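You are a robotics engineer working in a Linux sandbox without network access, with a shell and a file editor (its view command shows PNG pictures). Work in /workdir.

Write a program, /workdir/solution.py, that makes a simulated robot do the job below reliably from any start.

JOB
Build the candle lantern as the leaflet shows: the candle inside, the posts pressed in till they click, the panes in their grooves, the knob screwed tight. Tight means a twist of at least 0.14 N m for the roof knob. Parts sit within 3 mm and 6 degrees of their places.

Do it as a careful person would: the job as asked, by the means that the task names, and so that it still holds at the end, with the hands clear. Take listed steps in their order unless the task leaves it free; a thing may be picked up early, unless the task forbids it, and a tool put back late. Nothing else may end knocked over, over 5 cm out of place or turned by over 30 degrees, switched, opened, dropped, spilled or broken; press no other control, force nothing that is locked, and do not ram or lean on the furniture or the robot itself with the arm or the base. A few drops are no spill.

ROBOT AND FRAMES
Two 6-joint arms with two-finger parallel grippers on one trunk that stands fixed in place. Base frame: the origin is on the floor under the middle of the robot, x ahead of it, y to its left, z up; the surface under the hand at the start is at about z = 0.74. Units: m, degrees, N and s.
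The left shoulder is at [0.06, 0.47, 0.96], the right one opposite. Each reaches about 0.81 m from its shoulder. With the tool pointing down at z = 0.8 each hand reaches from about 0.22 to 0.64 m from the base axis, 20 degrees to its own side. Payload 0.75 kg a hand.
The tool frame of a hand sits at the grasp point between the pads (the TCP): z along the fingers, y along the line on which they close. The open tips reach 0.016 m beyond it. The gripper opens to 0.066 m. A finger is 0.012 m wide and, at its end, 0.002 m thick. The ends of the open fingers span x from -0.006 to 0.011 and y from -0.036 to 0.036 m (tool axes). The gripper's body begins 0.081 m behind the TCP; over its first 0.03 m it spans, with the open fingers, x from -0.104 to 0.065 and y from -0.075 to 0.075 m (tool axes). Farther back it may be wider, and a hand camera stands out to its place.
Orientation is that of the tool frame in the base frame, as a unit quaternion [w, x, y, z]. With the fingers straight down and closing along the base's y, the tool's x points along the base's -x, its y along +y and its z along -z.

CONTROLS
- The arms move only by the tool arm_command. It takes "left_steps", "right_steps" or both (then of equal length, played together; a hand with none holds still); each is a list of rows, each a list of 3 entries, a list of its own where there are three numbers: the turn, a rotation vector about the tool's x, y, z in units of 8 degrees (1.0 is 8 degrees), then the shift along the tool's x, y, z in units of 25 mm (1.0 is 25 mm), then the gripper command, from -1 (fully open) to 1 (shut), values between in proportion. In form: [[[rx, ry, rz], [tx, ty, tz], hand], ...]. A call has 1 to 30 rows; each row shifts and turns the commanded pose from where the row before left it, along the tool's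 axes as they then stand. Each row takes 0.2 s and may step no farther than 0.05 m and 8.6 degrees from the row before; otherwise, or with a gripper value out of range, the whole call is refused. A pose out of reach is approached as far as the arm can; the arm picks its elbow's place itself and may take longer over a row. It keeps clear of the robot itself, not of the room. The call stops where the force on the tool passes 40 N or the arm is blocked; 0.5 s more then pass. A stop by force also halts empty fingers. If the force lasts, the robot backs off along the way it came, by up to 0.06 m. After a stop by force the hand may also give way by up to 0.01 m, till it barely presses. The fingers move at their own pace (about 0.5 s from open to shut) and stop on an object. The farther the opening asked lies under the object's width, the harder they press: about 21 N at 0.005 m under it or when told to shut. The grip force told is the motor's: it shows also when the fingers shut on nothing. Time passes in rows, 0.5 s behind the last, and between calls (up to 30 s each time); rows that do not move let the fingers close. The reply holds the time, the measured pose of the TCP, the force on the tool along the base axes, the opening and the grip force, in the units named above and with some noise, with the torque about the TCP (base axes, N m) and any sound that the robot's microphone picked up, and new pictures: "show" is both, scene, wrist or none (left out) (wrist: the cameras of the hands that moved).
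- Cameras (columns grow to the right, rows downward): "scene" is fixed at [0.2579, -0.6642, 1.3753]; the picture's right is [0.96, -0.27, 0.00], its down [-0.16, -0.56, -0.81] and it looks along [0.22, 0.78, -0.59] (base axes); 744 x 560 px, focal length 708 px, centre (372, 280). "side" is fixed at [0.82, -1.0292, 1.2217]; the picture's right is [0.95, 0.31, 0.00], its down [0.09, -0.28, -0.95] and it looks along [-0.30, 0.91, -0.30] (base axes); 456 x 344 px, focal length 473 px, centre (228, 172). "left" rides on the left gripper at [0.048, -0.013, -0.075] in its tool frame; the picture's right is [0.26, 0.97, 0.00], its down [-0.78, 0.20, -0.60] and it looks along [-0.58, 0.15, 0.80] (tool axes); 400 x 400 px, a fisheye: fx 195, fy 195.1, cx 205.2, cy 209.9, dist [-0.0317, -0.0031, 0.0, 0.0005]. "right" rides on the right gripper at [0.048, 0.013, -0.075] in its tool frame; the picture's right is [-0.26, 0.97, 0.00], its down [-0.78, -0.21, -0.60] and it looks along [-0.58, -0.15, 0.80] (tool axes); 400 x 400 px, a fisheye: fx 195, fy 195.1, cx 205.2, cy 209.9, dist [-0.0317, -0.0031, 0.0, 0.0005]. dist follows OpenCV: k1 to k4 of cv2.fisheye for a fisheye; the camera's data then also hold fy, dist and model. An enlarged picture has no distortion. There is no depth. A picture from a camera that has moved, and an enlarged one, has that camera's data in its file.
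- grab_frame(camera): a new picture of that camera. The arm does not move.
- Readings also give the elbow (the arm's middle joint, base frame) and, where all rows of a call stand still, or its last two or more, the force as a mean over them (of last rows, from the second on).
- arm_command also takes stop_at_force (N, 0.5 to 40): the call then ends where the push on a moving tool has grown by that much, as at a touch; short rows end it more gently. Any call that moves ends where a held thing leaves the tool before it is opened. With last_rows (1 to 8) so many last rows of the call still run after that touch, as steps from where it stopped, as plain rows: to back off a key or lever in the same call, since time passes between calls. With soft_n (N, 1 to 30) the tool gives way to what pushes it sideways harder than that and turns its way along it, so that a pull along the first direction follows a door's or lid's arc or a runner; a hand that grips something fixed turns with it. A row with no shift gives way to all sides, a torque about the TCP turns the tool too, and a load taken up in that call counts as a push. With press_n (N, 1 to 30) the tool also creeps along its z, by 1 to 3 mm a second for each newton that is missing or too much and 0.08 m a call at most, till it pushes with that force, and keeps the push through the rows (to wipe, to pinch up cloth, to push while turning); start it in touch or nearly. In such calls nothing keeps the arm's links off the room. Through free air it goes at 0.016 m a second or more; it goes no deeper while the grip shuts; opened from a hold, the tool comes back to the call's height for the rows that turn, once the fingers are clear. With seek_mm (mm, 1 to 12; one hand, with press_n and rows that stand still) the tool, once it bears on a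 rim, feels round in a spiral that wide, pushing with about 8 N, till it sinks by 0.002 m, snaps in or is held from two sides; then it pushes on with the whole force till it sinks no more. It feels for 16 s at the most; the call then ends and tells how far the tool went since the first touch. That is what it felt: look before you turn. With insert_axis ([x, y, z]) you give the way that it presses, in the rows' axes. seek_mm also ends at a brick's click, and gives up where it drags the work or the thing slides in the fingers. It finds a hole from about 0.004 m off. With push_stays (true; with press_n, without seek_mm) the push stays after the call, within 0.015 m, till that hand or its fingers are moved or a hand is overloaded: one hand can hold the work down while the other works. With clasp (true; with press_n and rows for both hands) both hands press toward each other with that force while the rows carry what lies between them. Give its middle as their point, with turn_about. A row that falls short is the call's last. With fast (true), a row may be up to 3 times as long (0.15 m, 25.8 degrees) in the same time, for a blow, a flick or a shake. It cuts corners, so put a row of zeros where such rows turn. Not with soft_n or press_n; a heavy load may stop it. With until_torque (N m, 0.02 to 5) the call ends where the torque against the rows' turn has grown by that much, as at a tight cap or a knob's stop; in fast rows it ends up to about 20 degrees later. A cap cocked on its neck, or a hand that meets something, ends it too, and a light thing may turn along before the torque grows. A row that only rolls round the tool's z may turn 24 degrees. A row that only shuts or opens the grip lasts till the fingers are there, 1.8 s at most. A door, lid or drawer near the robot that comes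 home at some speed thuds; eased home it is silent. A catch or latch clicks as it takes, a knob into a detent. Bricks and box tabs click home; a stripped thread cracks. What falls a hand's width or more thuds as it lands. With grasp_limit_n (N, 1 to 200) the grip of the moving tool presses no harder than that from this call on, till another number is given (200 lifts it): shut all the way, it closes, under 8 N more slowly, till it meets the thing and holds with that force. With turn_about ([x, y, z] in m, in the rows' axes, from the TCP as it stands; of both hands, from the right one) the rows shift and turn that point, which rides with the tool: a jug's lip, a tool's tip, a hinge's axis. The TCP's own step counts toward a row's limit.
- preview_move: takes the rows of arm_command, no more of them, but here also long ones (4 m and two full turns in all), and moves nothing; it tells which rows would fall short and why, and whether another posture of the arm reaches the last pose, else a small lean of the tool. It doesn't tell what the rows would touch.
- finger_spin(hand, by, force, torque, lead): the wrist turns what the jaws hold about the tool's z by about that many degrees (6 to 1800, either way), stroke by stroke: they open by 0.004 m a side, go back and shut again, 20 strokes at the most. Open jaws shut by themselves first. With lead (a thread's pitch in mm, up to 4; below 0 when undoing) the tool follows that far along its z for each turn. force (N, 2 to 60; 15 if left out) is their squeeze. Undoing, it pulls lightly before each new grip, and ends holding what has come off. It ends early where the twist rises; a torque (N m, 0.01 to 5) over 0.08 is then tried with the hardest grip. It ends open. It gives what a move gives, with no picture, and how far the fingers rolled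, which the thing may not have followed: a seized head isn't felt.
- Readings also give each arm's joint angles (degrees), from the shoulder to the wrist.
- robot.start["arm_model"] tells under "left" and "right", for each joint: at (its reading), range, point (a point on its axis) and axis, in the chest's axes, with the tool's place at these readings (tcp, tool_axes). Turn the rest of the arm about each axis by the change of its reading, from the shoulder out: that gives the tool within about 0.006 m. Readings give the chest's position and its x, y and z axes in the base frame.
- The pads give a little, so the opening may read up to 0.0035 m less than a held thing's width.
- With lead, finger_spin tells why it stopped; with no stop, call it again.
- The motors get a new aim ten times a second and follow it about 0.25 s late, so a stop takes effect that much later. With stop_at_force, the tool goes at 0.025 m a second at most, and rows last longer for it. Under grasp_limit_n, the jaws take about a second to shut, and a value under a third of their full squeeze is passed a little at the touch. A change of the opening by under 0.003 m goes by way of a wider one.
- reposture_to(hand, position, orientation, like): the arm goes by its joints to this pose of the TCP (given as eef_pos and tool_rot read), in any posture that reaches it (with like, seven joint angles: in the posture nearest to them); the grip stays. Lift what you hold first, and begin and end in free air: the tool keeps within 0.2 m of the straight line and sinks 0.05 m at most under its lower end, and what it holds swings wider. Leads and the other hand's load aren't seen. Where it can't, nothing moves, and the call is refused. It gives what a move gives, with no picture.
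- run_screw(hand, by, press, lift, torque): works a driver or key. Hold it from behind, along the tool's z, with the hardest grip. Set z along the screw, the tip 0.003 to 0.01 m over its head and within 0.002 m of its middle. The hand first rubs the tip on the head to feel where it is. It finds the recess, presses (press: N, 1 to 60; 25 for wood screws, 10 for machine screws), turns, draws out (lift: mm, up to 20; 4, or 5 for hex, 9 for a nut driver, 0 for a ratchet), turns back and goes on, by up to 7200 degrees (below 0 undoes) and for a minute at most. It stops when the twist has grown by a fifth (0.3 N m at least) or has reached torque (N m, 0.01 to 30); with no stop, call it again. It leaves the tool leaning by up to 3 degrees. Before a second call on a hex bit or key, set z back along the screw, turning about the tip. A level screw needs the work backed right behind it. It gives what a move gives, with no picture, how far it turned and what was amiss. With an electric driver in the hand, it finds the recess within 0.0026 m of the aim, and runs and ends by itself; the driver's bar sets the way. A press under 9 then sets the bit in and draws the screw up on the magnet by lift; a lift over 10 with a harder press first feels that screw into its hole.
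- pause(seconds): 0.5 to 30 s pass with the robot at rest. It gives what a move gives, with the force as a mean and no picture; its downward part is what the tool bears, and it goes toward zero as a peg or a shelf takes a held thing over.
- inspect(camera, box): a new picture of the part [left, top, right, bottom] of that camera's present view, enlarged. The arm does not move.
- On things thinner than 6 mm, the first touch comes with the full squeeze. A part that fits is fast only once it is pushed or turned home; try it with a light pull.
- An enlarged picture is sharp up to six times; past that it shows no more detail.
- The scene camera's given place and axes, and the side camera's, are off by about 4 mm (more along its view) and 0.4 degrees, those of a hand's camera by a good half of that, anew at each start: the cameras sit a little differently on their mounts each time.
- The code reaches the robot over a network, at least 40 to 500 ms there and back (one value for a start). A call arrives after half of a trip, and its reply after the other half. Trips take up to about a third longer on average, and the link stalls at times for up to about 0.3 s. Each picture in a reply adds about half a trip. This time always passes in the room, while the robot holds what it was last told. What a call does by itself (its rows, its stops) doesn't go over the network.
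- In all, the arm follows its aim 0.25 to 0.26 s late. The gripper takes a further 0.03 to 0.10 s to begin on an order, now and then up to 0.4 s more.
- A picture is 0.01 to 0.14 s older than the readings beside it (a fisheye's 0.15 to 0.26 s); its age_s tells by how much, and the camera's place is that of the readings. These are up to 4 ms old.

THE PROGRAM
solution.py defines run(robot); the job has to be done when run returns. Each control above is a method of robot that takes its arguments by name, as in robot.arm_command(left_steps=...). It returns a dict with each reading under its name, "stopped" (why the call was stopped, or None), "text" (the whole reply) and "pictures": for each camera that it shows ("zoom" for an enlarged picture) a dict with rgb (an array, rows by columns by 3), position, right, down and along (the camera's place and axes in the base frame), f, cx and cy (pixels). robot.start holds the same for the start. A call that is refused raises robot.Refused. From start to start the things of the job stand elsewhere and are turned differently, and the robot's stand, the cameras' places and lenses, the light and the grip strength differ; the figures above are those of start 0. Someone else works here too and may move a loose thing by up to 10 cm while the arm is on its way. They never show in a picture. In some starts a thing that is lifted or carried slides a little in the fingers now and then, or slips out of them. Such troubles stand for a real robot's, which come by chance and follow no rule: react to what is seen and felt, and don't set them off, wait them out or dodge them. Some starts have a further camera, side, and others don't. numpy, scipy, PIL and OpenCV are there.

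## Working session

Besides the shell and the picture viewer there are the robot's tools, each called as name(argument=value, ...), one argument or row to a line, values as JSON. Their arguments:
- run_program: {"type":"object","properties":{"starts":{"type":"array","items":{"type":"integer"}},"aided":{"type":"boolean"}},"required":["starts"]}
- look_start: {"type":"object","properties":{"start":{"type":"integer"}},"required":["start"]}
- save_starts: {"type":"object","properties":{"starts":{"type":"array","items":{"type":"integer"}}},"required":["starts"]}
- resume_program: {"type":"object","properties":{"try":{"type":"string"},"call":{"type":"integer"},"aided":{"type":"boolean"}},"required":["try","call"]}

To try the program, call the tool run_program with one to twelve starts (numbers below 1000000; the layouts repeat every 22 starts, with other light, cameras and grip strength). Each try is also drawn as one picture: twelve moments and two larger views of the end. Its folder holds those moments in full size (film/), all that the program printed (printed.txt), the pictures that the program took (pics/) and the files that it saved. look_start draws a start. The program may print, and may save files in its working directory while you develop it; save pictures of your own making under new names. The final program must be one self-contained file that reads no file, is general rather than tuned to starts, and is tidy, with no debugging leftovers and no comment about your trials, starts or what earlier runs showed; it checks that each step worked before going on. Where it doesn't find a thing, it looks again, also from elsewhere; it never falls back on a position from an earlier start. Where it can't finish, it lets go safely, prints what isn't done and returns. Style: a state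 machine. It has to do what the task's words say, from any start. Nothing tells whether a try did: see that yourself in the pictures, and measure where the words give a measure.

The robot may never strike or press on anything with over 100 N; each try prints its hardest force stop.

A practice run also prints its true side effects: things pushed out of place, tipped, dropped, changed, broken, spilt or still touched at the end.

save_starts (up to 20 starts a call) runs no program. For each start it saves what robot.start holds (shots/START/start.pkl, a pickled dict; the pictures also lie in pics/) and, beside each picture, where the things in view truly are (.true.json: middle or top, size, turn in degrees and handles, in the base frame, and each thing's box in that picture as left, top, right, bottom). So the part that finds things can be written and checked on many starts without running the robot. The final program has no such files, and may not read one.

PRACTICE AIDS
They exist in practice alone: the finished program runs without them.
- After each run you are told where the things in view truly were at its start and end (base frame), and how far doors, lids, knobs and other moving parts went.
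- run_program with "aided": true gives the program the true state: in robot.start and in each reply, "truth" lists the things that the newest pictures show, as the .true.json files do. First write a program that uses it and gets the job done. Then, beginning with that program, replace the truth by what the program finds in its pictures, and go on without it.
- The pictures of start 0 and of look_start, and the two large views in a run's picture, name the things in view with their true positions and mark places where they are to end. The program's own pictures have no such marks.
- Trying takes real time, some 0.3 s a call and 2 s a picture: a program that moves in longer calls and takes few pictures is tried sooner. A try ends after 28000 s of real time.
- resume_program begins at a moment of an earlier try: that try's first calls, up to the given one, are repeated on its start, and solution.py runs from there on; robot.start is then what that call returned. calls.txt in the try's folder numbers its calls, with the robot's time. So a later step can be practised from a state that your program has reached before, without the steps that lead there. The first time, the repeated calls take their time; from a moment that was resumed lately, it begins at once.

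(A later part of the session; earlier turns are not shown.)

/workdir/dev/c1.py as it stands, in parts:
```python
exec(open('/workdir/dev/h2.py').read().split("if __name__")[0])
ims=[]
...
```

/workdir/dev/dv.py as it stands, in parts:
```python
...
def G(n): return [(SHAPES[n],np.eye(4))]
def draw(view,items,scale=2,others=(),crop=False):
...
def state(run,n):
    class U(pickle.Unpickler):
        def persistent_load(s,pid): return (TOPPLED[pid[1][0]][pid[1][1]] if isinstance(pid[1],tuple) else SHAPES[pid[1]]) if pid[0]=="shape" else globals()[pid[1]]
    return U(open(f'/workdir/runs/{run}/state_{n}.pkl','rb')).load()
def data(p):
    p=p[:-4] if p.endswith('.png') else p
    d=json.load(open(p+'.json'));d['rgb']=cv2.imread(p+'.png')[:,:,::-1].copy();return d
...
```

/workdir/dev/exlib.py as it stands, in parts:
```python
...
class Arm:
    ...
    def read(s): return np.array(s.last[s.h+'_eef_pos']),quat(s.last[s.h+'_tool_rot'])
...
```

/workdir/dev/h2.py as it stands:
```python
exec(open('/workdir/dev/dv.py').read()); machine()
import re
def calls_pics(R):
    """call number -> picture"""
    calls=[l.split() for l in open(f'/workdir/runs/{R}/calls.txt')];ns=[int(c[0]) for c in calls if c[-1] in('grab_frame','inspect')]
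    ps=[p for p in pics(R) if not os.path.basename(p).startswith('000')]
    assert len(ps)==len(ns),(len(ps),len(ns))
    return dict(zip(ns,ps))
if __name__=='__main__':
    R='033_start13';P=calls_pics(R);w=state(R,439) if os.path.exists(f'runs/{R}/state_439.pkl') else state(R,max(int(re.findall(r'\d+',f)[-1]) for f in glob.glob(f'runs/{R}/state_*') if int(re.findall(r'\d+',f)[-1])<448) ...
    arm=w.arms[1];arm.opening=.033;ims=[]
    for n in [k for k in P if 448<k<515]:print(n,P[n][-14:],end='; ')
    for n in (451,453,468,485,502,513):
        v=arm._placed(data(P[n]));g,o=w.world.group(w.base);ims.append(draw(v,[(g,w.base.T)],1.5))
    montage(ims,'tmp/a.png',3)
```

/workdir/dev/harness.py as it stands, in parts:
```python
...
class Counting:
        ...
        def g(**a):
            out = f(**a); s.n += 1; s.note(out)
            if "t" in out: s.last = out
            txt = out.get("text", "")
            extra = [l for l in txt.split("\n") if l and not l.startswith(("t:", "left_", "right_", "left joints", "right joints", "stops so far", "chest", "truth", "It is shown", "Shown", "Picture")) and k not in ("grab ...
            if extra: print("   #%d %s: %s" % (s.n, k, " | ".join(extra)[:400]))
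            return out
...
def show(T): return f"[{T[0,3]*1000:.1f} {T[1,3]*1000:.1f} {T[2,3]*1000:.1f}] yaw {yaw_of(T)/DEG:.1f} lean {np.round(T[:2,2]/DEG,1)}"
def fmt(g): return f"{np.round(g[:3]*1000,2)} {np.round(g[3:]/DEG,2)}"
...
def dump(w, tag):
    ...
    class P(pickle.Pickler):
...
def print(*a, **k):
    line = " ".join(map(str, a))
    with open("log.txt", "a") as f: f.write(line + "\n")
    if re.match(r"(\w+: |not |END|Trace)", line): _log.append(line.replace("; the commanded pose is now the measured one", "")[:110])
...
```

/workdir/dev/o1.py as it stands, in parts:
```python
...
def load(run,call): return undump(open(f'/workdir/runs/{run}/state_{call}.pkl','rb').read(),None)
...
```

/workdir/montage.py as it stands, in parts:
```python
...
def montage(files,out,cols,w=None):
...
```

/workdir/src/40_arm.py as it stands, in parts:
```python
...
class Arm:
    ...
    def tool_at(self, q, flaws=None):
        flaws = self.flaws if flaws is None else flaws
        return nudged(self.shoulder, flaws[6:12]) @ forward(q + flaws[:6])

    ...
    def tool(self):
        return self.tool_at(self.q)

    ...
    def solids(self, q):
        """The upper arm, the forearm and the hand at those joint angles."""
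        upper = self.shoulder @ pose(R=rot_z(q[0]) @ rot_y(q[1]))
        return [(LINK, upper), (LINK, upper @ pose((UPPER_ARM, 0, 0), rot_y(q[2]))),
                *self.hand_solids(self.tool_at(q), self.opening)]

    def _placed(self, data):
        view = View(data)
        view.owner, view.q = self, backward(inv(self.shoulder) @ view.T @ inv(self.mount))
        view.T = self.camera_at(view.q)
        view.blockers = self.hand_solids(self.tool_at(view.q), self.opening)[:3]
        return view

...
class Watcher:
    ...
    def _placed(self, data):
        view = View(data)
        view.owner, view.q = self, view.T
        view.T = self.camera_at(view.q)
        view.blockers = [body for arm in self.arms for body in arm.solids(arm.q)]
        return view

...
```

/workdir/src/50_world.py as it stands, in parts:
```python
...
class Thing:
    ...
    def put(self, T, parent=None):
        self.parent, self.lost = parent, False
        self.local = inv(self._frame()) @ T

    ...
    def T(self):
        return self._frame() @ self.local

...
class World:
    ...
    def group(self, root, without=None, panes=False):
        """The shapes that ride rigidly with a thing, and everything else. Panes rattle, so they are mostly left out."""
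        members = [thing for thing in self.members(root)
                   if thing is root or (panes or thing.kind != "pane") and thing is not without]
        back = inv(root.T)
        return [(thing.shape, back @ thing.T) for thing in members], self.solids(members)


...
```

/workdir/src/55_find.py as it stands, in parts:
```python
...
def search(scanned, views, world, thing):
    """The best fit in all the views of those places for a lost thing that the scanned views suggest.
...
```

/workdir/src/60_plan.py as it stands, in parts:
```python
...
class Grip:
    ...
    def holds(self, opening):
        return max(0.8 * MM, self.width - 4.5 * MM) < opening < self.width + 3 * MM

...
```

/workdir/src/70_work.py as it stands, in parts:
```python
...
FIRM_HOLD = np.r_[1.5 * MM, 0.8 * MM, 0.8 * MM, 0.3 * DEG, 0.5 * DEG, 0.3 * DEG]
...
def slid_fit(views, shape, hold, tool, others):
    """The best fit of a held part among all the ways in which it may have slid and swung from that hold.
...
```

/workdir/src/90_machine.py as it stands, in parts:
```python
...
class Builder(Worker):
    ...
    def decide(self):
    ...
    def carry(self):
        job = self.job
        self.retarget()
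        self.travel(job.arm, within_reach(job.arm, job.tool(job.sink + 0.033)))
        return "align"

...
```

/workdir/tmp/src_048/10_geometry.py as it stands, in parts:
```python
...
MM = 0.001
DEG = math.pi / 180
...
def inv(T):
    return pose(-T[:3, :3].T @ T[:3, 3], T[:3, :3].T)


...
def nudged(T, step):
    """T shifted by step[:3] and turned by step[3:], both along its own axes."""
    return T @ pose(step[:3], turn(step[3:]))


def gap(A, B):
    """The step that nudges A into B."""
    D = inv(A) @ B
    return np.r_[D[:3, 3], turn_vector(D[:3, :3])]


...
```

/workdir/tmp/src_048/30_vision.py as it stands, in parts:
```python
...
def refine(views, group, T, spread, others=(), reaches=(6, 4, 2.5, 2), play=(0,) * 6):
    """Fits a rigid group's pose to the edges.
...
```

View /workdir/runs/049_start253/film.png

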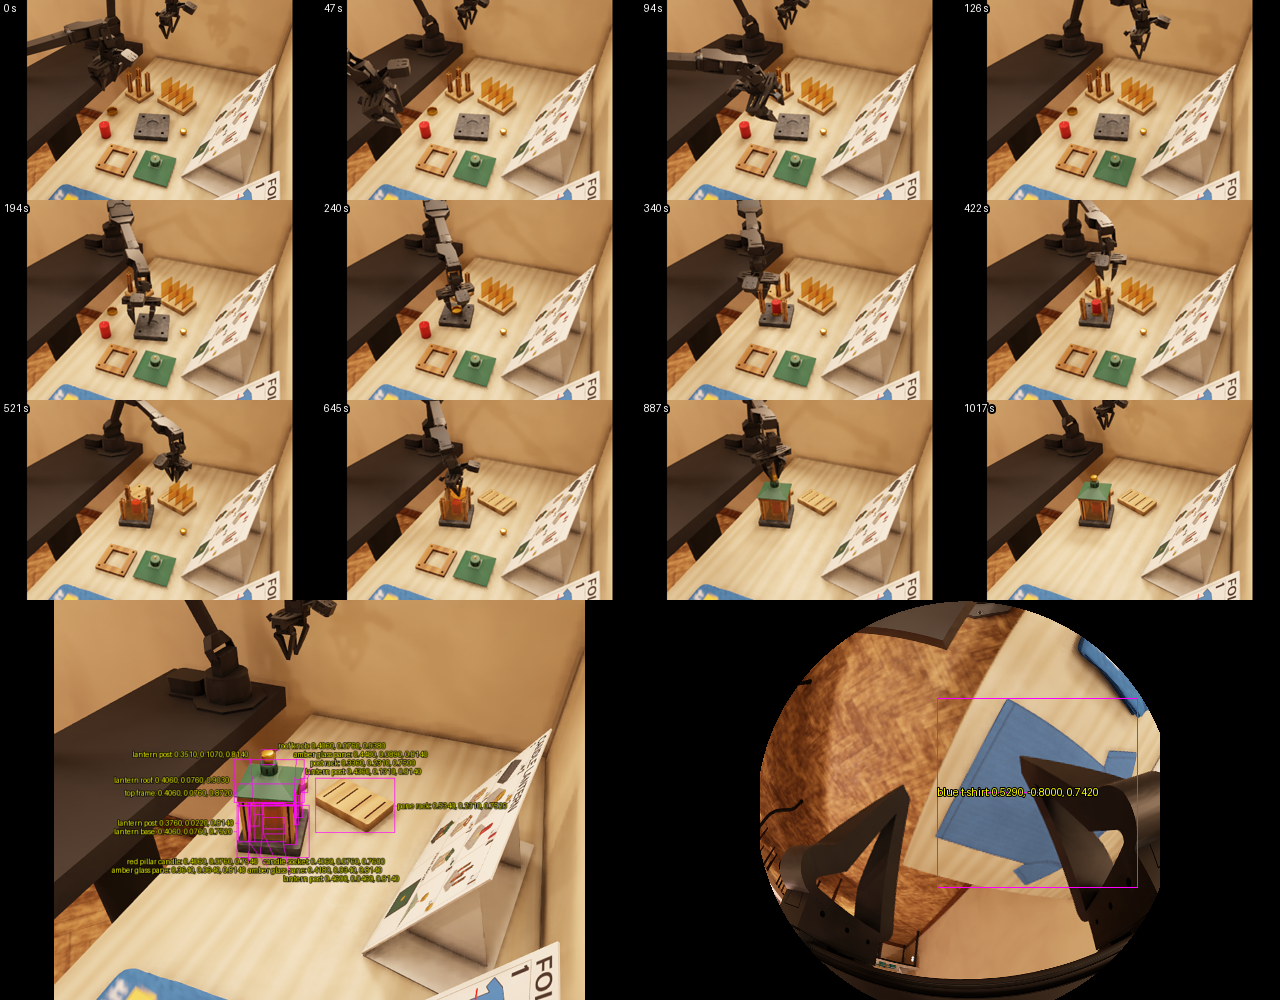

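```bash
cd /workdir; grep -A30 "plan pane" runs/049_start253/log.txt | grep "plan pane\|seated" | cut -c1-160; python3 - <<'E'
exec(open('/workdir/dev/h2.py').read().split("if __name__")[0])
R='049_start245';P=calls_pics(R)
ks=[k for k in P if 318<k<352];print([(k,os.path.basename(P[k])) for k in ks])
ims=[]
for k in ks:
    im=cv2.imread(P[k]);im=cv2.resize(im,(560,560),interpolation=cv2.INTER_CUBIC);cv2.putText(im,str(k),(5,22),0,.8,(255,255,255),2);ims.append(im)
montage(ims[:12],'tmp/a.jpg',4)
E
ls runs/049_start245 | tr '\n' ' '
```

```text
  plan pane seat 0.52 left [477.9 252.7 820.0] yaw -109.1 lean [-3.3 -9.4] -> [421.0 38.1 838.0] yaw 15.9 lean [9.6 2.7]
  plan pane seat 0.87 left [516.0 238.6 820.0] yaw 0.0 lean [0. 0.] -> [450.4 90.1 838.0] yaw 0.0 lean [0. 0.]
  seated 0.94 117 [-0.12 -1.29  0.17] [-1.09 -0.74 -0.21] match 0.57
  plan pane seat 0.89 left [553.8 226.3 820.0] yaw 0.0 lean [0. 0.] -> [364.7 66.6 838.0] yaw 0.0 lean [0. 0.]
  plan pane seat 0.45 left [590.4 213.6 820.0] yaw -109.1 lean [-3.3 -9.4] -> [397.8 122.0 838.0] yaw 15.9 lean [9.6 2.7]
  seated 0.98 114 [-0.13  0.64  0.01] [ 0.19 -0.72  0.11] match 0.61
[(322, '361_left.png'), (324, '363_left.png'), (331, '370_left.png'), (334, '373_left.png'), (335, '374_zoom.png'), (339, '379_left.png'), (340, '380_zoom.png'), (343, '383_left.png'), (344, '384_zoom.png'), (348, '388_left.png'), (349, '389_zoom.png')]
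calls.txt film film.png log.txt pics printed.txt solution.py state_122.pkl state_146.pkl state_175.pkl state_201.pkl state_229.pkl state_255.pkl state_288.pkl state_322.pkl state_439.pkl state_458.pkl state_479.pkl state_48.pkl state_489.pkl state_508.pkl state_517.pkl state_537.pkl state_546.pkl state_566.pkl state_574.pkl state_594.pkl state_631.pkl state_650.pkl state_68.pkl state_686.pkl state_698.pkl state_718.pkl state_740.pkl state_768.pkl state_789.pkl state_886.pkl state_98.pkl v001.jpg v002.jpg v003.jpg v004.jpg v005.jpg v006.jpg v007.jpg v008.jpg v009.jpg 
```

View /workdir/tmp/a.jpg

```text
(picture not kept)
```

```bash
cd /workdir; sed -n 262,345p runs/049_start245/log.txt | grep -v "settle\|other" | cut -c1-150; python3 - <<'E'
exec(open('/workdir/dev/h2.py').read().split("if __name__")[0])
R='049_start245';P=calls_pics(R);w=state(R,439);arm=w.arms[0];arm.opening=.002
print(len(arm.holds))
for h in arm.holds: print(fmt(gap(inv(arm.holds[0]),inv(h))), show(h))
print([(k,os.path.basename(P[k])) for k in P if 255<k<322])
ims=[]
for k in (297,331,334,335,343,344):
    if k not in P: continue
    v=arm._placed(data(P[k]));tool=arm.tool_at(v.q)
    for hs in ([0],[1,2]):
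        im=draw(v,[(G('pane'),tool@arm.holds[i]) for i in hs],2 if 'zoom' in P[k] else 4)
        if 'zoom' not in P[k]: im=im[380:1180,450:1250]
        im=cv2.resize(im,(640,640),interpolation=cv2.INTER_AREA);cv2.putText(im,f'{k} {hs}',(5,22),0,.8,(255,255,255),2);ims.append(im)
montage(ims,'tmp/a.jpg',4)
E
```

```text
  seated 1.0 208 [ 0.29 -0.49  0.23] [-0.13 -0.34  1.7 ] match 0.64
== state 255 decide t=565.9 cpu=85
-- fetch #255 t=565.9
  plan pane seat 0.81 left [484.1 229.5 820.0] yaw 0.0 lean [0. 0.] -> [352.7 8.0 838.0] yaw 0.0 lean [0. 0.]
  track pane rack 0.93 0.55 208 [0.31 0.77 0.16] [-0.02 -0.   -0.06]
  pinch pane miss [-0.1 -0.2  1. ] opening 1.7
  hold 0.89 0.58 96 [ 0.57 -0.71  0.04] [ 0.23 -0.1   0.02] 1.7
-- carry #263 t=580.0
-- align #265 t=591.4
  track base 0.9 0.56 1524 [-0.46 -0.22  0.22] [-0.09  0.07  0.2 ]
  hold 0.94 0.52 209 [ 1.21 -0.33 -0.6 ] [-0.1  -0.22 -0.2 ] 1.7
  track base 0.9 0.56 1420 [0.31 0.07 0.23] [-0.07  0.04  0.03]
  hold 0.84 0.55 209 [ 1.14 -0.51 -0.54] [-0.14 -0.21 -0.29] 1.7
  aligned 0.45 [-0.12  0.41 -0.36] off [ -0.17   0.4  108.36] [ 0.18 -0.1   0.12]
-- insert #277 t=604.5
  lower 91.0 push None: [ 0.63 -0.46 91.04] [-0.05 -0.11 -0.16] [-3.   4.4 -2.7] 1.7
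  track base 0.88 0.58 1234 [0.03 0.09 0.34] [-0.05  0.04 -0.02]
  hold 0.87 0.55 198 [ 0.92 -0.27  0.3 ] [-0.1  -0.29 -0.09] 1.7
  entered [ 0.21 -0.61 90.19] [-0.   -0.02 -0.34]
  lower 51.0 push None: [-0.98  0.17 51.99] [-0.23 -0.15 -0.22] [ 2.9 -5.2  2.8] 1.7
  lower 2.0 push None: [ 0.04 -1.57  3.68] [-0.14 -0.11 -0.18] [ 0.8 -4.  -1.6] 1.7
  lower 0.0 push None: [ 0.03 -1.56  0.58] [-0.14 -0.11 -0.06] [-4.   4.9 -2.7] 1.7
  lower 0.0 push 5: [-1.03 -0.17 -1.21] [ 0.07  0.13 -0.05] [-6.3  9.6  5.1] 1.7
-- release #284 t=617.0
  track base 0.92 0.6 702 [ 0.55  0.16 -0.25] [-0.01 -0.   -0.03]
  seated 0.99 108 [-0.03  0.47  0.25] [-0.04 -0.16  0.17] match 0.7
== state 288 decide t=622.8 cpu=87
-- fetch #288 t=622.8
  plan pane seat 0.88 left [522.9 235.0 820.0] yaw 0.0 lean [0. 0.] -> [399.5 45.1 838.0] yaw 0.0 lean [0. 0.]
  track pane rack 0.96 0.58 206 [ 0.34 -0.19  0.12] [-0.01 -0.   -0.03]
  pinch pane miss [0.4 0.6 0.1] opening 2.1
  hold 0.84 0.52 98 [-0.23 -0.19 -0.47] [0.37 0.51 0.03] 2.1
-- carry #297 t=639.9
-- align #298 t=645.8
  track base 0.91 0.52 1340 [-0.61 -0.71  0.2 ] [-0.06 -0.    0.01]
  hold 0.96 0.54 213 [-0.22  0.15  0.45] [-0.18  0.07 -0.06] 2.1
  track base 0.92 0.54 1266 [0.22 0.17 0.29] [-0.1  -0.   -0.02]
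  hold 0.97 0.59 213 [-0.    0.03  0.47] [-0.18  0.04 -0.05] 2.1
  aligned 0.05 [-1.2   0.35 -1.69] off [ -0.21  -1.23 109.69] [-0.35  0.14  0.24]
-- insert #311 t=660.4
  lower 91.0 push None: [ 0.47  0.36 91.49] [ 0.05  0.08 -0.18] [-3.6  4.5 -4. ] 2.1
  track base 0.92 0.57 1207 [ 0.1  -0.01  0.34] [-0.11  0.01  0.02]
  hold 0.98 0.61 199 [-0.    0.23  0.43] [-0.19  0.1  -0.03] 2.1
  entered [ 0.42  0.16 91.53] [ 0.04  0.03 -0.22]
  lower 51.0 push None: [-0.3  -0.56 47.23] [ 0.12 -0.06 -0.08] [ 10.5 -13.3  -0.8] 2.1
  lower 2.0 push None: [-0.64 -0.9   4.03] [-0.07  0.07 -0.03] [-2.5  3.1 -0.3] 2.1
  lower 0.0 push None: [0.54 0.35 1.22] [ 0.18 -0.15 -0.19] [-6.3  8.4 -2.1] 2.1
  lower 0.0 push 5: [ 0.53  0.24 -1.48] [-0.06 -0.09  0.07] [ 5.8 -7.4  0.6] 2.1
-- release #318 t=672.9
  track base 0.94 0.57 717 [ 0.26  0.6  -0.01] [-0.01 -0.04  0.01]
  seated 0.9 68 [ 0.12  0.11 -0.24] [-0.35  0.39 -0.69] match 0.44
== state 322 decide t=678.7 cpu=88
-- fetch #322 t=678.7
  plan pane seat 0.92 left [562.7 240.6 820.0] yaw 0.0 lean [0. 0.] -> [312.1 55.5 838.0] yaw 0.0 lean [0. 0.]
  track pane rack 0.97 0.6 248 [-0.61 -0.28  0.47] [-0.01  0.01  0.12]
  pinch pane miss [ 0.7 -0.7  1.9] opening 2.0
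  hold 0.72 0.51 95 [ 0.65 -0.77  0.34] [ 0.01 -0.21  0.04] 2.0
   slid? 0.8 0.58 [12.21 -1.18 -5.21] [ 0.28 -2.58  0.04]
7
[0. 0. 0.] [0. 0. 0.] [1.6 0.0 72.4] yaw -180.0 lean [-0.1  0. ]
[-11.96   1.21   5.75] [-0.28  2.58 -0.04] [10.5 -1.5 67.1] yaw -167.2 lean [2.5 0.3]
[-16.72   0.68  12.91] [-0.36 -3.34  0.39] [21.7 -1.2 58.3] yaw 167.9 lean [-3.4  0.4]
[-24.17   0.52  10.57] [-0.2  -9.24  0.64] [35.3 -1.1 56.8] yaw 177.6 lean [-9.3  0.2]
[-28.36   1.23  -7.59] [ -0.89 -11.77   1.32] [45.6 -3.3 72.1] yaw 171.4 lean [-11.7   1. ]
[-34.43   1.26  -7.55] [ -1.06 -17.54   1.65] [58.3 -4.0 65.3] yaw 173.1 lean [-17.3   1.3]
[-39.66   1.59  -7.48] [ -0.55 -22.58   1.81] [68.7 -4.0 57.9] yaw 177.2 lean [-22.    0.9]
[(257, '292_left.png'), (263, '299_left.png'), (266, '302_left.png'), (267, '303_zoom.png'), (271, '307_left.png'), (272, '308_zoom.png'), (279, '316_left.png'), (280, '317_zoom.png'), (288, '325_left.png'), (290, '327_left.png'), (297, '335_left.png'), (299, '337_left.png'), (300, '338_zoom.png'), (304, '342_left.png'), (305, '343_zoom.png'), (313, '351_left.png'), (314, '352_zoom.png')]
```

View /workdir/tmp/a.jpg

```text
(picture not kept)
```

```bash
cd /workdir; python3 - <<'E'
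import glob,re
for f in sorted(glob.glob('runs/04[3689]_start*/log.txt')):
    kind=None;L=open(f).read().split('\n');out=[];call=0;st=''
    for i,l in enumerate(L):
        m=re.match(r'\s+plan (\w+) (\w+)',l)
        if m:
            if any('*' in o for o in out): print(f.split('/')[1],kind,c0,' '.join(out[:9]))
            kind=m.group(1);out=[];c0=call
        m=re.match(r'-- (\w+) #(\d+)',l)
        if m: st,call=m.group(1),m.group(2)
        m=re.match(r'\s+hold (\S+) (\S+)',l)
        if m:
            s,mt=float(m.group(1)),float(m.group(2));t=f'{s:.2f}/{mt:.2f}'
            n=re.match(r'\s+slid\? (\S+) (\S+) \[([^\]]*)\] \[([^\]]*)\]',L[i+1])
            if n and float(n.group(1))>max(.6,s+.08) and float(n.group(2))>mt:
                a=list(map(float,n.group(3).split()));b=list(map(float,n.group(4).split()))
                t+=f'*{n.group(1)}/{n.group(2)}({a[0]:.0f},{a[2]:.0f},{b[1]:.0f}°)'
            out.append(t)
    if any('*' in o for o in out): print(f.split('/')[1],kind,c0,' '.join(out[:9]))
E
```

```text
043_start108 pane 384 0.52/0.51*0.93/0.58(-4,-5,-10°) 0.76/0.46*0.91/0.56(7,2,6°) 0.78/0.46 0.95/0.54 0.95/0.57 0.94/0.58
043_start108 knob 523 0.94/0.56 0.89/0.59 0.93/0.59 0.91/0.57 0.95/0.58 0.86/0.58 0.90/0.57 0.56/0.33*0.66/0.6(4,-6,-17°)
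043_start109 post 382 0.92/0.79 0.87/0.65 0.78/0.59*0.9/0.66(-3,1,1°)
043_start86 post 184 0.99/0.73 0.91/0.67 0.91/0.66 0.80/0.65 0.82/0.64 0.77/0.65*0.87/0.68(-0,-2,3°) 0.92/0.68 0.86/0.67 0.89/0.69
043_start86 pane 373 0.98/0.62 0.67/0.43*0.87/0.52(-0,-2,-1°) 0.90/0.56 0.91/0.57
043_start86 pane 402 0.85/0.65 0.68/0.36*0.86/0.54(-1,-4,-8°) 0.76/0.47*0.94/0.55(1,4,8°) 0.94/0.58 0.98/0.62
043_start90 pane 279 0.98/0.74 0.71/0.46*0.89/0.62(1,0,-0°) 0.93/0.66 0.95/0.69
043_start90 pane 309 0.88/0.56 0.82/0.46 0.85/0.51 0.76/0.47*0.91/0.53(2,7,-0°)
043_start92 post 133 0.95/0.69 0.60/0.62*0.98/0.67(1,-0,0°) 0.96/0.67
043_start92 pane 230 0.91/0.63 0.96/0.62 0.78/0.54*0.92/0.63(-1,-0,-0°) 0.99/0.64
046_start110 pane 271 0.89/0.54 0.61/0.36*0.9/0.59(2,0,-0°) 0.86/0.58 0.90/0.58
046_start110 pane 345 0.88/0.59 0.78/0.50 0.83/0.54 0.71/0.48*0.87/0.55(-0,-2,0°)
046_start110 pane 373 0.91/0.52 0.48/0.34*0.76/0.5(1,-12,-6°) 0.66/0.39 0.42/0.23*0.98/0.56(3,16,-12°) 0.91/0.51 0.85/0.54
046_start111 pane 341 0.91/0.59 0.86/0.47 0.76/0.50 0.69/0.40*0.89/0.63(4,-3,-4°) 0.90/0.53 0.90/0.58
046_start113 post 301 0.88/0.69 0.92/0.68 0.40/0.45*0.66/0.64(2,-3,-1°) 0.90/0.70
046_start113 pane 361 0.78/0.65 0.72/0.52*0.94/0.64(0,17,-0°) 0.92/0.63 0.87/0.65 0.96/0.66 0.95/0.68
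046_start113 pane 432 0.69/0.49*0.98/0.55(1,-3,-0°) 0.91/0.44 0.92/0.47 0.91/0.49
046_start115 pane 330 0.72/0.45*0.99/0.65(-1,9,-4°) 0.86/0.54 0.85/0.56 0.74/0.46*0.86/0.5(1,-0,7°) 0.92/0.52 0.90/0.52
046_start116 post 154 0.99/0.63 0.90/0.75 0.88/0.73 0.79/0.69*0.91/0.73(-1,3,3°) 0.92/0.74
046_start116 pane 362 0.94/0.60 0.78/0.57 0.51/0.31*0.93/0.56(-2,-1,-1°) 0.96/0.60
046_start117 socket 110 0.64/0.62 0.65/0.59 0.70/0.67*0.88/0.69(1,-4,-0°)
046_start117 pane 308 0.96/0.62 0.92/0.56 0.61/0.38*0.9/0.52(3,2,-5°) 0.87/0.52 0.91/0.53
046_start117 pane 348 1.00/0.60 0.87/0.51 0.88/0.54 0.86/0.53 0.86/0.54 0.88/0.53 0.51/0.30*0.89/0.57(3,12,-6°) 0.89/0.56 0.88/0.55
046_start117 pane 425 0.60/0.40*0.98/0.57(-6,12,-0°) 0.97/0.61 0.97/0.61 0.97/0.61
046_start119 pane 359 0.98/0.63 0.81/0.49 0.87/0.53 0.44/0.35*0.9/0.57(3,5,-4°) 0.90/0.56 0.84/0.57 0.86/0.58 0.53/0.38*0.94/0.65(1,1,-5°) 0.90/0.61
046_start119 roof 521 0.92/0.76 0.60/0.50*0.92/0.73(3,8,0°) 0.91/0.72
046_start120 pane 313 0.96/0.66 0.73/0.49*0.97/0.62(2,0,0°) 0.98/0.65 0.98/0.65
046_start120 pane 406 0.96/0.55 0.47/0.26*0.9/0.51(2,-6,-0°) 0.90/0.55 0.89/0.51
046_start121 post 125 0.98/0.78 0.85/0.65 0.75/0.62*0.85/0.65(-4,-3,2°) 0.77/0.63*0.91/0.67(1,3,1°) 0.90/0.68
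046_start121 post 189 0.94/0.70 0.86/0.69 0.78/0.66*0.9/0.72(-2,-1,0°)
046_start131 pane 364 0.92/0.53 0.54/0.40*0.91/0.57(2,4,-1°) 0.94/0.60 0.96/0.63
046_start131 pane 425 0.93/0.56 0.88/0.51 0.85/0.53 0.61/0.48*0.88/0.58(1,3,0°)
046_start131 pane 450 0.93/0.52 0.85/0.55 0.97/0.62 0.77/0.55*0.96/0.61(-1,-4,-1°) 0.99/0.62
048_start220 post 177 0.94/0.65 0.78/0.71*0.9/0.79(-2,0,0°) 0.87/0.74
048_start220 post 222 0.97/0.71 0.43/0.47*0.95/0.65(1,1,0°) 0.95/0.67
048_start220 pane 285 0.90/0.63 0.78/0.50*0.95/0.63(1,0,-0°) 0.95/0.63 0.93/0.63
048_start220 pane 317 0.97/0.65 0.65/0.37*0.95/0.6(1,1,-0°) 0.95/0.64 0.96/0.64
048_start220 pane 348 0.87/0.55 0.80/0.45 0.83/0.49 0.85/0.50 0.81/0.48 0.75/0.41*0.88/0.54(-2,9,-10°) 0.78/0.50 0.59/0.43*0.89/0.49(-4,-7,25°) 0.87/0.55
048_start220 pane 443 1.00/0.58 0.52/0.33*0.83/0.48(0,-5,-5°) 0.36/0.19*0.67/0.44(4,21,-6°) 0.68/0.40*0.99/0.57(0,-14,-6°) 0.99/0.61 0.99/0.66
048_start222 pane 275 0.98/0.75 0.73/0.48*0.95/0.65(2,-0,-0°) 0.95/0.70 0.99/0.72
048_start233 pane 255 1.00/0.66 0.88/0.61 0.74/0.48*0.84/0.62(2,-3,0°) 0.73/0.49*0.86/0.61(-3,-0,-7°) 0.82/0.56 0.64/0.42*0.88/0.53(0,5,22°) 0.35/0.28*0.97/0.62(-12,-2,37°) 0.97/0.66 0.95/0.67
048_start233 pane 446 0.52/0.33*0.97/0.67(9,7,-16°) 0.59/0.43*0.85/0.58(-3,-6,6°) 0.76/0.42*0.92/0.6(5,16,-4°) 0.98/0.60 0.97/0.62 0.97/0.62 0.89/0.61 0.98/0.63 0.96/0.64
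048_start233 pane 596 0.73/0.53 0.74/0.44*0.95/0.62(2,-1,-0°) 0.98/0.67 0.99/0.70
048_start233 pane 628 1.00/0.56 0.71/0.37*0.95/0.51(1,-1,-0°) 0.97/0.61 0.97/0.62
048_start234 post 219 0.91/0.66 0.73/0.64*0.89/0.66(0,0,1°) 0.95/0.67
048_start234 pane 339 0.87/0.61 0.62/0.39*0.94/0.6(1,1,-0°) 0.92/0.60 0.91/0.64
048_start234 pane 373 0.83/0.52 0.57/0.30*0.81/0.47(2,-6,-1°) 0.88/0.53 0.86/0.55
048_start234 pane 408 0.94/0.56 0.86/0.54 0.62/0.48*0.9/0.55(0,-5,-4°) 0.91/0.56
048_start235 post 206 0.94/0.61 0.87/0.70 0.84/0.62 0.65/0.56*0.82/0.66(-2,-4,4°) 0.84/0.65 0.86/0.69 0.84/0.66 0.77/0.66*0.91/0.7(1,2,4°) 0.87/0.70
048_start236 pane 461 0.99/0.62 0.53/0.40*0.94/0.57(2,0,-4°) 0.97/0.59 0.89/0.60
048_start238 pane 293 0.99/0.59 0.75/0.44*0.94/0.65(2,0,-0°) 0.95/0.65 0.97/0.65
048_start239 candle 161 0.91/0.66 0.85/0.62 0.79/0.50*0.94/0.66(1,4,1°)
048_start239 pane 405 0.79/0.41*0.9/0.54(-2,-2,-6°) 0.76/0.49 0.72/0.48*0.82/0.63(3,-0,-0°) 0.71/0.52*0.96/0.57(-1,1,19°) 0.98/0.63 0.98/0.63
048_start241 pane 368 0.83/0.59 0.79/0.53 0.71/0.47*0.85/0.54(-0,-0,-0°) 0.86/0.54
049_start233 pane 340 0.97/0.59 0.76/0.40*0.96/0.52(1,0,-0°) 0.99/0.62 1.00/0.63
049_start240 pane 356 0.52/0.52*0.73/0.68(1,-1,-0°) 0.95/0.60 0.98/0.60 0.99/0.63
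049_start241 socket 86 0.57/0.64 0.57/0.63*0.66/0.65(5,6,-23°)
049_start243 pane 357 0.69/0.53 0.86/0.51 0.76/0.43 0.56/0.32*0.84/0.57(9,3,-2°)
049_start245 pane 322 0.72/0.51*0.8/0.58(12,-5,-3°) 0.69/0.41*0.81/0.61(4,-7,6°) 0.52/0.27*0.69/0.54(8,1,6°) 0.48/0.32*0.61/0.64(8,17,3°) 0.54/0.38 0.63/0.43 0.46/0.34 0.56/0.35*0.68/0.65(6,-2,6°) 0.43/0.34
049_start245 pane 650 0.42/0.23*0.62/0.49(-4,13,-15°) 0.43/0.27*0.92/0.53(-5,-12,15°) 0.95/0.64 0.98/0.65
049_start247 pane 265 0.94/0.48 0.74/0.49*0.9/0.55(1,-9,0°) 0.87/0.55 0.90/0.55
049_start247 pane 299 0.97/0.62 0.93/0.60 0.63/0.42*0.96/0.63(1,-0,-0°) 0.73/0.55*0.85/0.59(-1,-0,-0°)
049_start248 pane 330 0.88/0.57 0.63/0.45*0.85/0.53(1,1,-0°) 0.84/0.55 0.88/0.56
049_start249 post 165 0.99/0.71 0.79/0.61*0.91/0.64(-0,3,2°) 0.93/0.63
049_start251 pane 380 0.93/0.57 0.53/0.42*0.94/0.59(-1,1,-1°) 0.97/0.60 0.98/0.61
049_start252 socket 127 0.87/0.65 0.87/0.69 0.91/0.67 0.74/0.58*0.86/0.67(0,-1,-7°) 0.89/0.67
049_start253 pane 229 0.75/0.54*0.86/0.61(3,10,0°) 0.80/0.50 0.80/0.56*0.93/0.61(-1,-11,-1°) 0.94/0.59
049_start254 pane 278 0.60/0.56*0.96/0.66(0,-4,-0°) 0.96/0.67 0.94/0.65 0.96/0.67
049_start254 pane 340 0.66/0.53*0.89/0.58(2,4,0°) 0.85/0.48 0.89/0.50 0.87/0.50
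```

```bash
cd /workdir; cat > dev/ds1.py <<'E'
"""data set of hold checks: tmp/holds.pkl"""
exec(open('/workdir/dev/h2.py').read().split("if __name__")[0])
import builtins
_p=print
def print(*a,**k): pass
out=[]
for d in sorted(glob.glob('runs/04[3689]_start*')):
    R=os.path.basename(d);P=calls_pics(R);L=open(d+'/log.txt').read().split('\n')
    for i,l in enumerate(L):
        m=re.match(r'\s+plan (\w+) (\w+) \S+ (\w+) \[([^\]]*)\] yaw \S+ lean \[([^\]]*)\]',l)
        if not m: continue
        j=max(k for k in range(i) if L[k].startswith('== state'));n=int(L[j].split()[2])
        if 'decide' not in L[j] or not L[j+1].startswith('-- fetch') and not L[j+1].startswith('-- sight'): continue
        c0=int(re.search(r'#(\d+)',L[i-1]).group(1))
        e=next((k for k in range(i,len(L)) if L[k].startswith(('-- release','== state','-- screw'))),None)
        c1=int(re.search(r'#(\d+)|state (\d+)',L[e]).group(0).split()[-1].strip('#'))
        w=state(R,n);w.world.clutter=np.zeros((0,2))
        for t in w.world.kit: t.__dict__.setdefault('unsure',False)
        try: st=w.decide()
        except Trouble: continue
        job=w.job
        if st not in('fetch','sight') or job.thing.kind!=m.group(1) or job.arm.name!=m.group(3): continue
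        if np.abs((job.thing.T@job.carry.grasp)[:3,3]*1000-np.array(m.group(4).split(),float)).max()>1: continue
        ks=[k for k in P if c0<k<=c1][1:];checks=[]
        for k in ks:
            if 'zoom' in P[k]: checks[-1].append(P[k])
            else: checks.append([P[k]])
        hl=[x for x in L[i:e] if x.strip().startswith('hold')]
        if not hl: continue
        out.append(dict(run=R,state=n,call=c0,thing=w.world.kit.index(job.thing),kind=job.thing.kind,arm=w.arms.index(job.arm),hold=inv(job.carry.grasp),checks=checks[:len(hl)],openings=[float(x.split()[-1])/1000 for x in hl]))
    _p(R,len(out),flush=True)
pickle.dump(out,open('tmp/holds.pkl','wb'))
E
time python3 dev/ds1.py | tail -3
```

```text
048_start238 385
048_start239 399
048_start240 415Traceback (most recent call last):
  File "/workdir/dev/ds1.py", line 16, in <module>
    c1=int(re.search(r'#(\d+)|state (\d+)',L[e]).group(0).split()[-1].strip('#'))
                                           ~^^^
TypeError: list indices must be integers or slices, not NoneType

real	2m29.423s
user	2m7.837s
sys	0m20.212s
```

```bash
cd /workdir; sed -i 's/^        c1=int/        if e is None: continue\n        c1=int/' dev/ds1.py; time python3 dev/ds1.py | tail -1
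cat > dev/ds2.py <<'E'
exec(open('/workdir/dev/h2.py').read().split("if __name__")[0])
DS=pickle.load(open('/workdir/tmp/holds.pkl','rb'))
def setup(e):
    w=state(e['run'],e['state']);arm=w.arms[e['arm']];thing=w.world.kit[e['thing']]
    arm.held,arm.holds=thing,[e['hold']];thing.put(arm.tool@e['hold'],arm)
    return w,arm,thing
def views_of(e,k,arm):
    arm.opening=e['openings'][k];vs=[arm._placed(data(p)) for p in e['checks'][k]];arm.q=vs[0].q
    return vs
E
python3 - <<'E'
exec(open('/workdir/dev/ds2.py').read())
import collections;print(collections.Counter(e['kind'] for e in DS), sum(len(e['checks']) for e in DS if e['kind']=='pane'))
E
```

```text
049_start254 609
Counter({'post': 167, 'pane': 165, 'knob': 76, 'socket': 60, 'candle': 57, 'frame': 45, 'roof': 39}) 728
real	3m33.802s
user	3m1.799s
sys	0m31.903s
```

```bash
cd /workdir; cat > dev/ds3.py <<'E'
exec(open('/workdir/dev/ds2.py').read())
import time,multiprocessing as mp
cv2.setNumThreads(1)
def job(e):
    w,arm,thing=setup(e);rows=[]
    for k in range(len(e['checks'])):
        vs=views_of(e,k,arm);others=w.world.solids([thing]);tool=arm.tool;hold=e['hold'];c=[]
        for dx in (0,-1.2,1.2,-2.4,2.4):
            for dy in (0,-.7,.7):
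                f=refine(vs,[(thing.shape,hold)],nudged(tool,np.r_[dx,dy,0,0,0,0]*MM),FIRM_HOLD,others,(8,6,4,2.5,2))
                c.append((f.support,f.match,f.count,gap(tool,f.T)))
        s=slid_fit(vs,thing.shape,hold,tool,others)
        rows.append((c,(s.support,s.match,s.count,gap(tool,s.T@inv(hold)))))
    return rows
if __name__=='__main__':
    E=[e for e in DS if e['kind']=='pane']
    with mp.Pool(2) as p: R=p.map(job,E,1)
    pickle.dump(R,open('tmp/cands.pkl','wb'))
E
time OMP_NUM_THREADS=1 OPENBLAS_NUM_THREADS=1 python3 dev/ds3.py
```

```text
real	4m22.978s
user	8m23.331s
sys	0m14.809s
```

```bash
cd /workdir; cat > dev/ds4.py <<'E'
exec(open('/workdir/dev/ds2.py').read())
E=[e for e in DS if e['kind']=='pane'];R=pickle.load(open('tmp/cands.pkl','rb'))
n=0
b0=[];b1=[]
for e,rows in zip(E,R):
    line=[];flag=False
    for k,(c,s) in enumerate(rows):
        b=max(c,key=lambda x:x[0]+x[1]);g=s[3];big=max(abs(g[0])/3e-3,abs(g[2])/4e-3,abs(g[4])/(2*DEG))>1
        b0.append(c[0][0]);b1.append(b[0])
        t=f'{b[0]:.2f}/{b[1]:.2f}'
        if big and s[0]+s[1]>b[0]+b[1]-0.02: t+=f'*{s[0]:.2f}/{s[1]:.2f}({g[0]*1e3:.0f},{g[2]*1e3:.0f},{g[4]/DEG:.0f}°)';flag=True
        if b[0]<.8: flag=True
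        line.append(t)
    if flag: print(e['run'],e['call'],' '.join(line[:7]))
print(np.percentile(b0,[5,10,25,50]),np.percentile(b1,[5,10,25,50]))
E
python3 dev/ds4.py
```

```text
043_start86 402 0.94/0.65 0.92/0.48*0.87/0.53(-1,-3,-7°) 0.94/0.55 0.94/0.57 0.98/0.62
043_start90 309 0.89/0.56*0.90/0.62(1,7,-1°) 0.83/0.50 0.88/0.52 0.81/0.49*0.76/0.53(5,0,-15°)
046_start110 373 0.88/0.51*0.92/0.52(-2,-5,-1°) 0.54/0.35*0.72/0.50(2,-1,-7°) 0.51/0.32*0.58/0.40(8,24,-9°)
046_start111 341 0.90/0.61 0.92/0.50 0.92/0.56 0.99/0.59 0.85/0.53*0.87/0.59(-0,-2,-3°) 0.95/0.59
046_start111 380 0.98/0.62 0.88/0.52*0.81/0.58(8,2,-2°) 0.90/0.54 0.92/0.56 0.92/0.55 0.94/0.56
046_start113 361 0.88/0.66 0.72/0.52*0.92/0.64(0,17,-0°) 0.71/0.50*0.92/0.63(0,16,-0°) 0.63/0.49*0.96/0.70(0,16,-2°) 0.77/0.53*0.96/0.67(0,16,-2°) 0.74/0.54*0.95/0.68(-0,16,-2°)
046_start115 330 0.87/0.63*0.99/0.62(-2,9,-7°) 0.74/0.46*0.95/0.58(1,12,0°) 0.76/0.47*0.94/0.60(1,12,0°) 0.65/0.40*0.87/0.50(0,9,3°) 0.82/0.46*0.77/0.59(-2,5,-8°) 0.82/0.47*0.77/0.55(-1,6,-5°)
046_start116 272 0.95/0.57 0.95/0.52 0.88/0.50*0.96/0.55(4,4,-1°) 0.87/0.50*0.94/0.55(4,4,-1°) 0.88/0.51*0.95/0.56(4,4,-1°)
046_start117 308 0.97/0.62 0.94/0.56 0.59/0.37*0.91/0.53(4,3,-5°) 0.56/0.37*0.87/0.52(4,3,-5°) 0.64/0.42*0.77/0.46(1,-7,-4°)
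046_start117 348 1.00/0.65 0.88/0.52 0.90/0.56 0.87/0.54*0.96/0.57(3,14,-0°) 0.86/0.53*0.90/0.55(2,11,0°) 0.89/0.54
046_start117 425 0.89/0.53*0.98/0.57(-4,16,-0°) 0.84/0.58*0.97/0.61(-4,16,-1°) 0.65/0.44*0.91/0.59(-6,10,1°) 0.65/0.44*0.91/0.58(-8,6,1°)
046_start119 359 1.00/0.64 0.89/0.54*0.90/0.54(2,6,-1°) 0.93/0.59 0.69/0.47*0.90/0.57(2,5,-3°) 0.65/0.45*0.90/0.56(2,5,-3°) 0.49/0.35*0.81/0.57(2,5,-6°) 0.49/0.37*0.87/0.58(2,6,-6°)
046_start119 436 0.98/0.66 0.88/0.53*0.86/0.60(2,4,-1°) 0.88/0.59*0.96/0.60(-1,6,0°) 0.88/0.63*0.89/0.64(-1,5,0°)
046_start121 303 0.86/0.55 0.96/0.56*0.95/0.57(1,5,0°) 0.99/0.62 0.99/0.62
046_start131 425 0.97/0.56 0.88/0.51*0.89/0.57(2,2,-4°) 0.92/0.59 0.90/0.60
046_start131 450 0.97/0.53 0.93/0.59*0.95/0.60(-2,-5,-1°) 0.96/0.62*0.97/0.62(-2,-5,-1°) 0.86/0.57*0.97/0.61(-2,-5,-1°) 0.98/0.62*0.99/0.62(-2,-5,-1°)
048_start220 348 0.88/0.55*0.86/0.67(10,-1,2°) 0.84/0.48*0.87/0.59(-3,10,-8°) 0.85/0.50*0.86/0.59(1,12,-0°) 0.86/0.50*0.86/0.59(1,11,-1°) 0.83/0.49*0.97/0.60(-1,12,-0°) 0.79/0.40*0.82/0.53(-1,10,-6°) 0.73/0.55*0.92/0.62(3,11,-3°)
048_start220 443 1.00/0.59 0.52/0.34*0.93/0.52(3,4,-6°) 0.53/0.27*0.65/0.43(5,18,-11°) 0.43/0.30*1.00/0.58(4,4,-17°) 0.48/0.31*0.99/0.61(4,4,-17°) 0.50/0.32*0.99/0.66(4,4,-17°)
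048_start233 255 1.00/0.67 0.95/0.61 0.99/0.63 0.98/0.61 0.99/0.64 0.63/0.41*0.89/0.53(-1,3,14°) 0.49/0.36*0.53/0.41(7,5,-8°)
048_start233 446 0.54/0.39*0.95/0.67(10,7,-16°) 0.47/0.27*0.82/0.57(7,-9,-10°) 0.53/0.32*0.76/0.56(2,-1,-14°) 0.58/0.33*0.72/0.50(8,-0,-16°) 0.52/0.30*0.75/0.49(8,-3,-17°) 0.49/0.32*0.66/0.48(8,0,-17°) 0.52/0.30*0.60/0.48(0,2,-13°)
048_start233 565 0.99/0.67*1.00/0.70(-1,-2,-7°) 0.91/0.63 0.94/0.64 0.98/0.67
048_start234 306 0.93/0.68 0.85/0.49*0.85/0.62(1,2,-6°) 0.86/0.50*0.97/0.62(3,4,0°) 0.80/0.50*0.96/0.62(3,3,0°)
048_start234 373 0.98/0.53 0.86/0.48 0.91/0.53 0.83/0.53*0.83/0.53(1,-8,-0°)
048_start234 408 0.93/0.56 0.89/0.55*0.91/0.57(3,-2,-4°) 0.84/0.52*0.90/0.55(2,-3,-4°) 0.88/0.55*0.90/0.56(1,-5,-4°)
048_start235 412 0.87/0.45*0.84/0.53(3,6,-1°) 0.87/0.49*0.86/0.50(-1,-8,-0°) 0.91/0.53 0.95/0.54
048_start236 371 0.97/0.63 0.93/0.53*0.91/0.54(-0,-5,-0°) 0.93/0.55 0.94/0.57
048_start236 433 0.97/0.52 0.90/0.62*0.93/0.61(1,5,0°) 0.88/0.61*0.96/0.62(1,5,0°) 0.90/0.62*0.97/0.62(1,5,0°)
048_start236 461 1.00/0.62 0.85/0.53*0.88/0.57(3,2,-4°) 0.80/0.50*0.96/0.59(2,2,-4°) 0.97/0.61
048_start239 405 1.00/0.51 0.91/0.56*0.84/0.61(-1,-4,-7°) 0.91/0.56 0.66/0.38*0.96/0.57(-3,-2,13°) 0.62/0.37*0.98/0.63(-3,-2,13°) 0.58/0.35*0.97/0.62(-3,-2,13°)
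048_start240 349 0.97/0.59 0.91/0.56*0.94/0.57(0,-4,-1°) 0.90/0.59*0.94/0.61(1,-4,-1°) 0.88/0.59
048_start241 368 0.87/0.59 0.79/0.53 0.85/0.54 0.87/0.54
049_start233 308 1.00/0.63*0.99/0.65(-3,-5,-9°) 0.93/0.55 0.95/0.58 0.97/0.61
049_start240 356 0.93/0.55*0.90/0.71(1,-4,-0°) 0.93/0.60 0.97/0.61 0.97/0.63
049_start241 361 0.82/0.53 0.83/0.51 0.88/0.50*0.83/0.53(3,-2,-3°) 0.82/0.49*0.76/0.53(0,-4,-9°)
049_start241 391 0.87/0.56 0.80/0.54 0.86/0.55 0.86/0.56
049_start241 424 0.80/0.50*0.81/0.51(-1,-5,-1°) 0.91/0.43 0.86/0.45 0.90/0.47
049_start245 322 0.97/0.48 0.97/0.50 0.89/0.55 0.84/0.58*0.93/0.59(1,5,1°) 0.85/0.57*0.92/0.58(1,8,1°) 0.84/0.53*0.95/0.65(2,5,-3°) 0.81/0.54*0.91/0.67(2,5,-3°)
049_start245 650 0.51/0.26*0.69/0.50(-3,11,-19°) 0.63/0.36*0.92/0.53(-7,2,-1°) 0.63/0.43*0.95/0.64(-7,2,-1°) 0.63/0.42*0.94/0.61(-7,1,-2°)
049_start248 330 0.78/0.48*0.87/0.59(1,5,-3°) 0.74/0.44*0.85/0.53(2,6,-0°) 0.70/0.47*0.84/0.55(2,7,-0°) 0.76/0.46*0.90/0.56(2,6,-0°)
049_start249 356 0.97/0.60 0.84/0.57*0.88/0.59(-0,1,-3°) 0.90/0.55*0.97/0.62(-1,-0,-3°) 0.84/0.56*0.89/0.59(-0,-0,-3°) 0.96/0.63*0.95/0.63(-0,-0,-3°)
049_start253 261 0.98/0.71*0.97/0.74(-1,-4,-5°) 0.94/0.67 0.91/0.70 0.96/0.71
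049_start254 308 0.96/0.64 0.95/0.57 0.96/0.59*0.97/0.57(-1,4,-0°) 0.97/0.59
[0.5074 0.5881 0.7853 0.9004] [0.6058 0.7911 0.9018 0.9464]
```

```bash
cd /workdir; python3 - <<'E'
exec(open('/workdir/dev/ds2.py').read())
E=[e for e in DS if e['kind']=='pane'];ims=[]
pick=[('049_start245',322,1),('046_start113',361,2),('048_start220',443,4),('048_start233',446,0),('049_start241',391,1),('046_start117',425,2),('048_start239',405,4),('046_start111',380,1)]
for r,c,k in pick:
    e=next(e for e in E if e['run']==r and e['call']==c);w,arm,thing=setup(e);v=views_of(e,k,arm)[0];v.blockers=[]
    im=draw(v,[(G('pane'),arm.tool@e['hold'])],4)[330:1480,560:1110];cv2.putText(im,f'{r[4:]} {arm.name}',(5,22),0,.8,(255,255,255),2);ims.append(im)
montage(ims,'tmp/a.jpg',4)
E
```

```text
(no output)
```

View /workdir/tmp/a.jpg

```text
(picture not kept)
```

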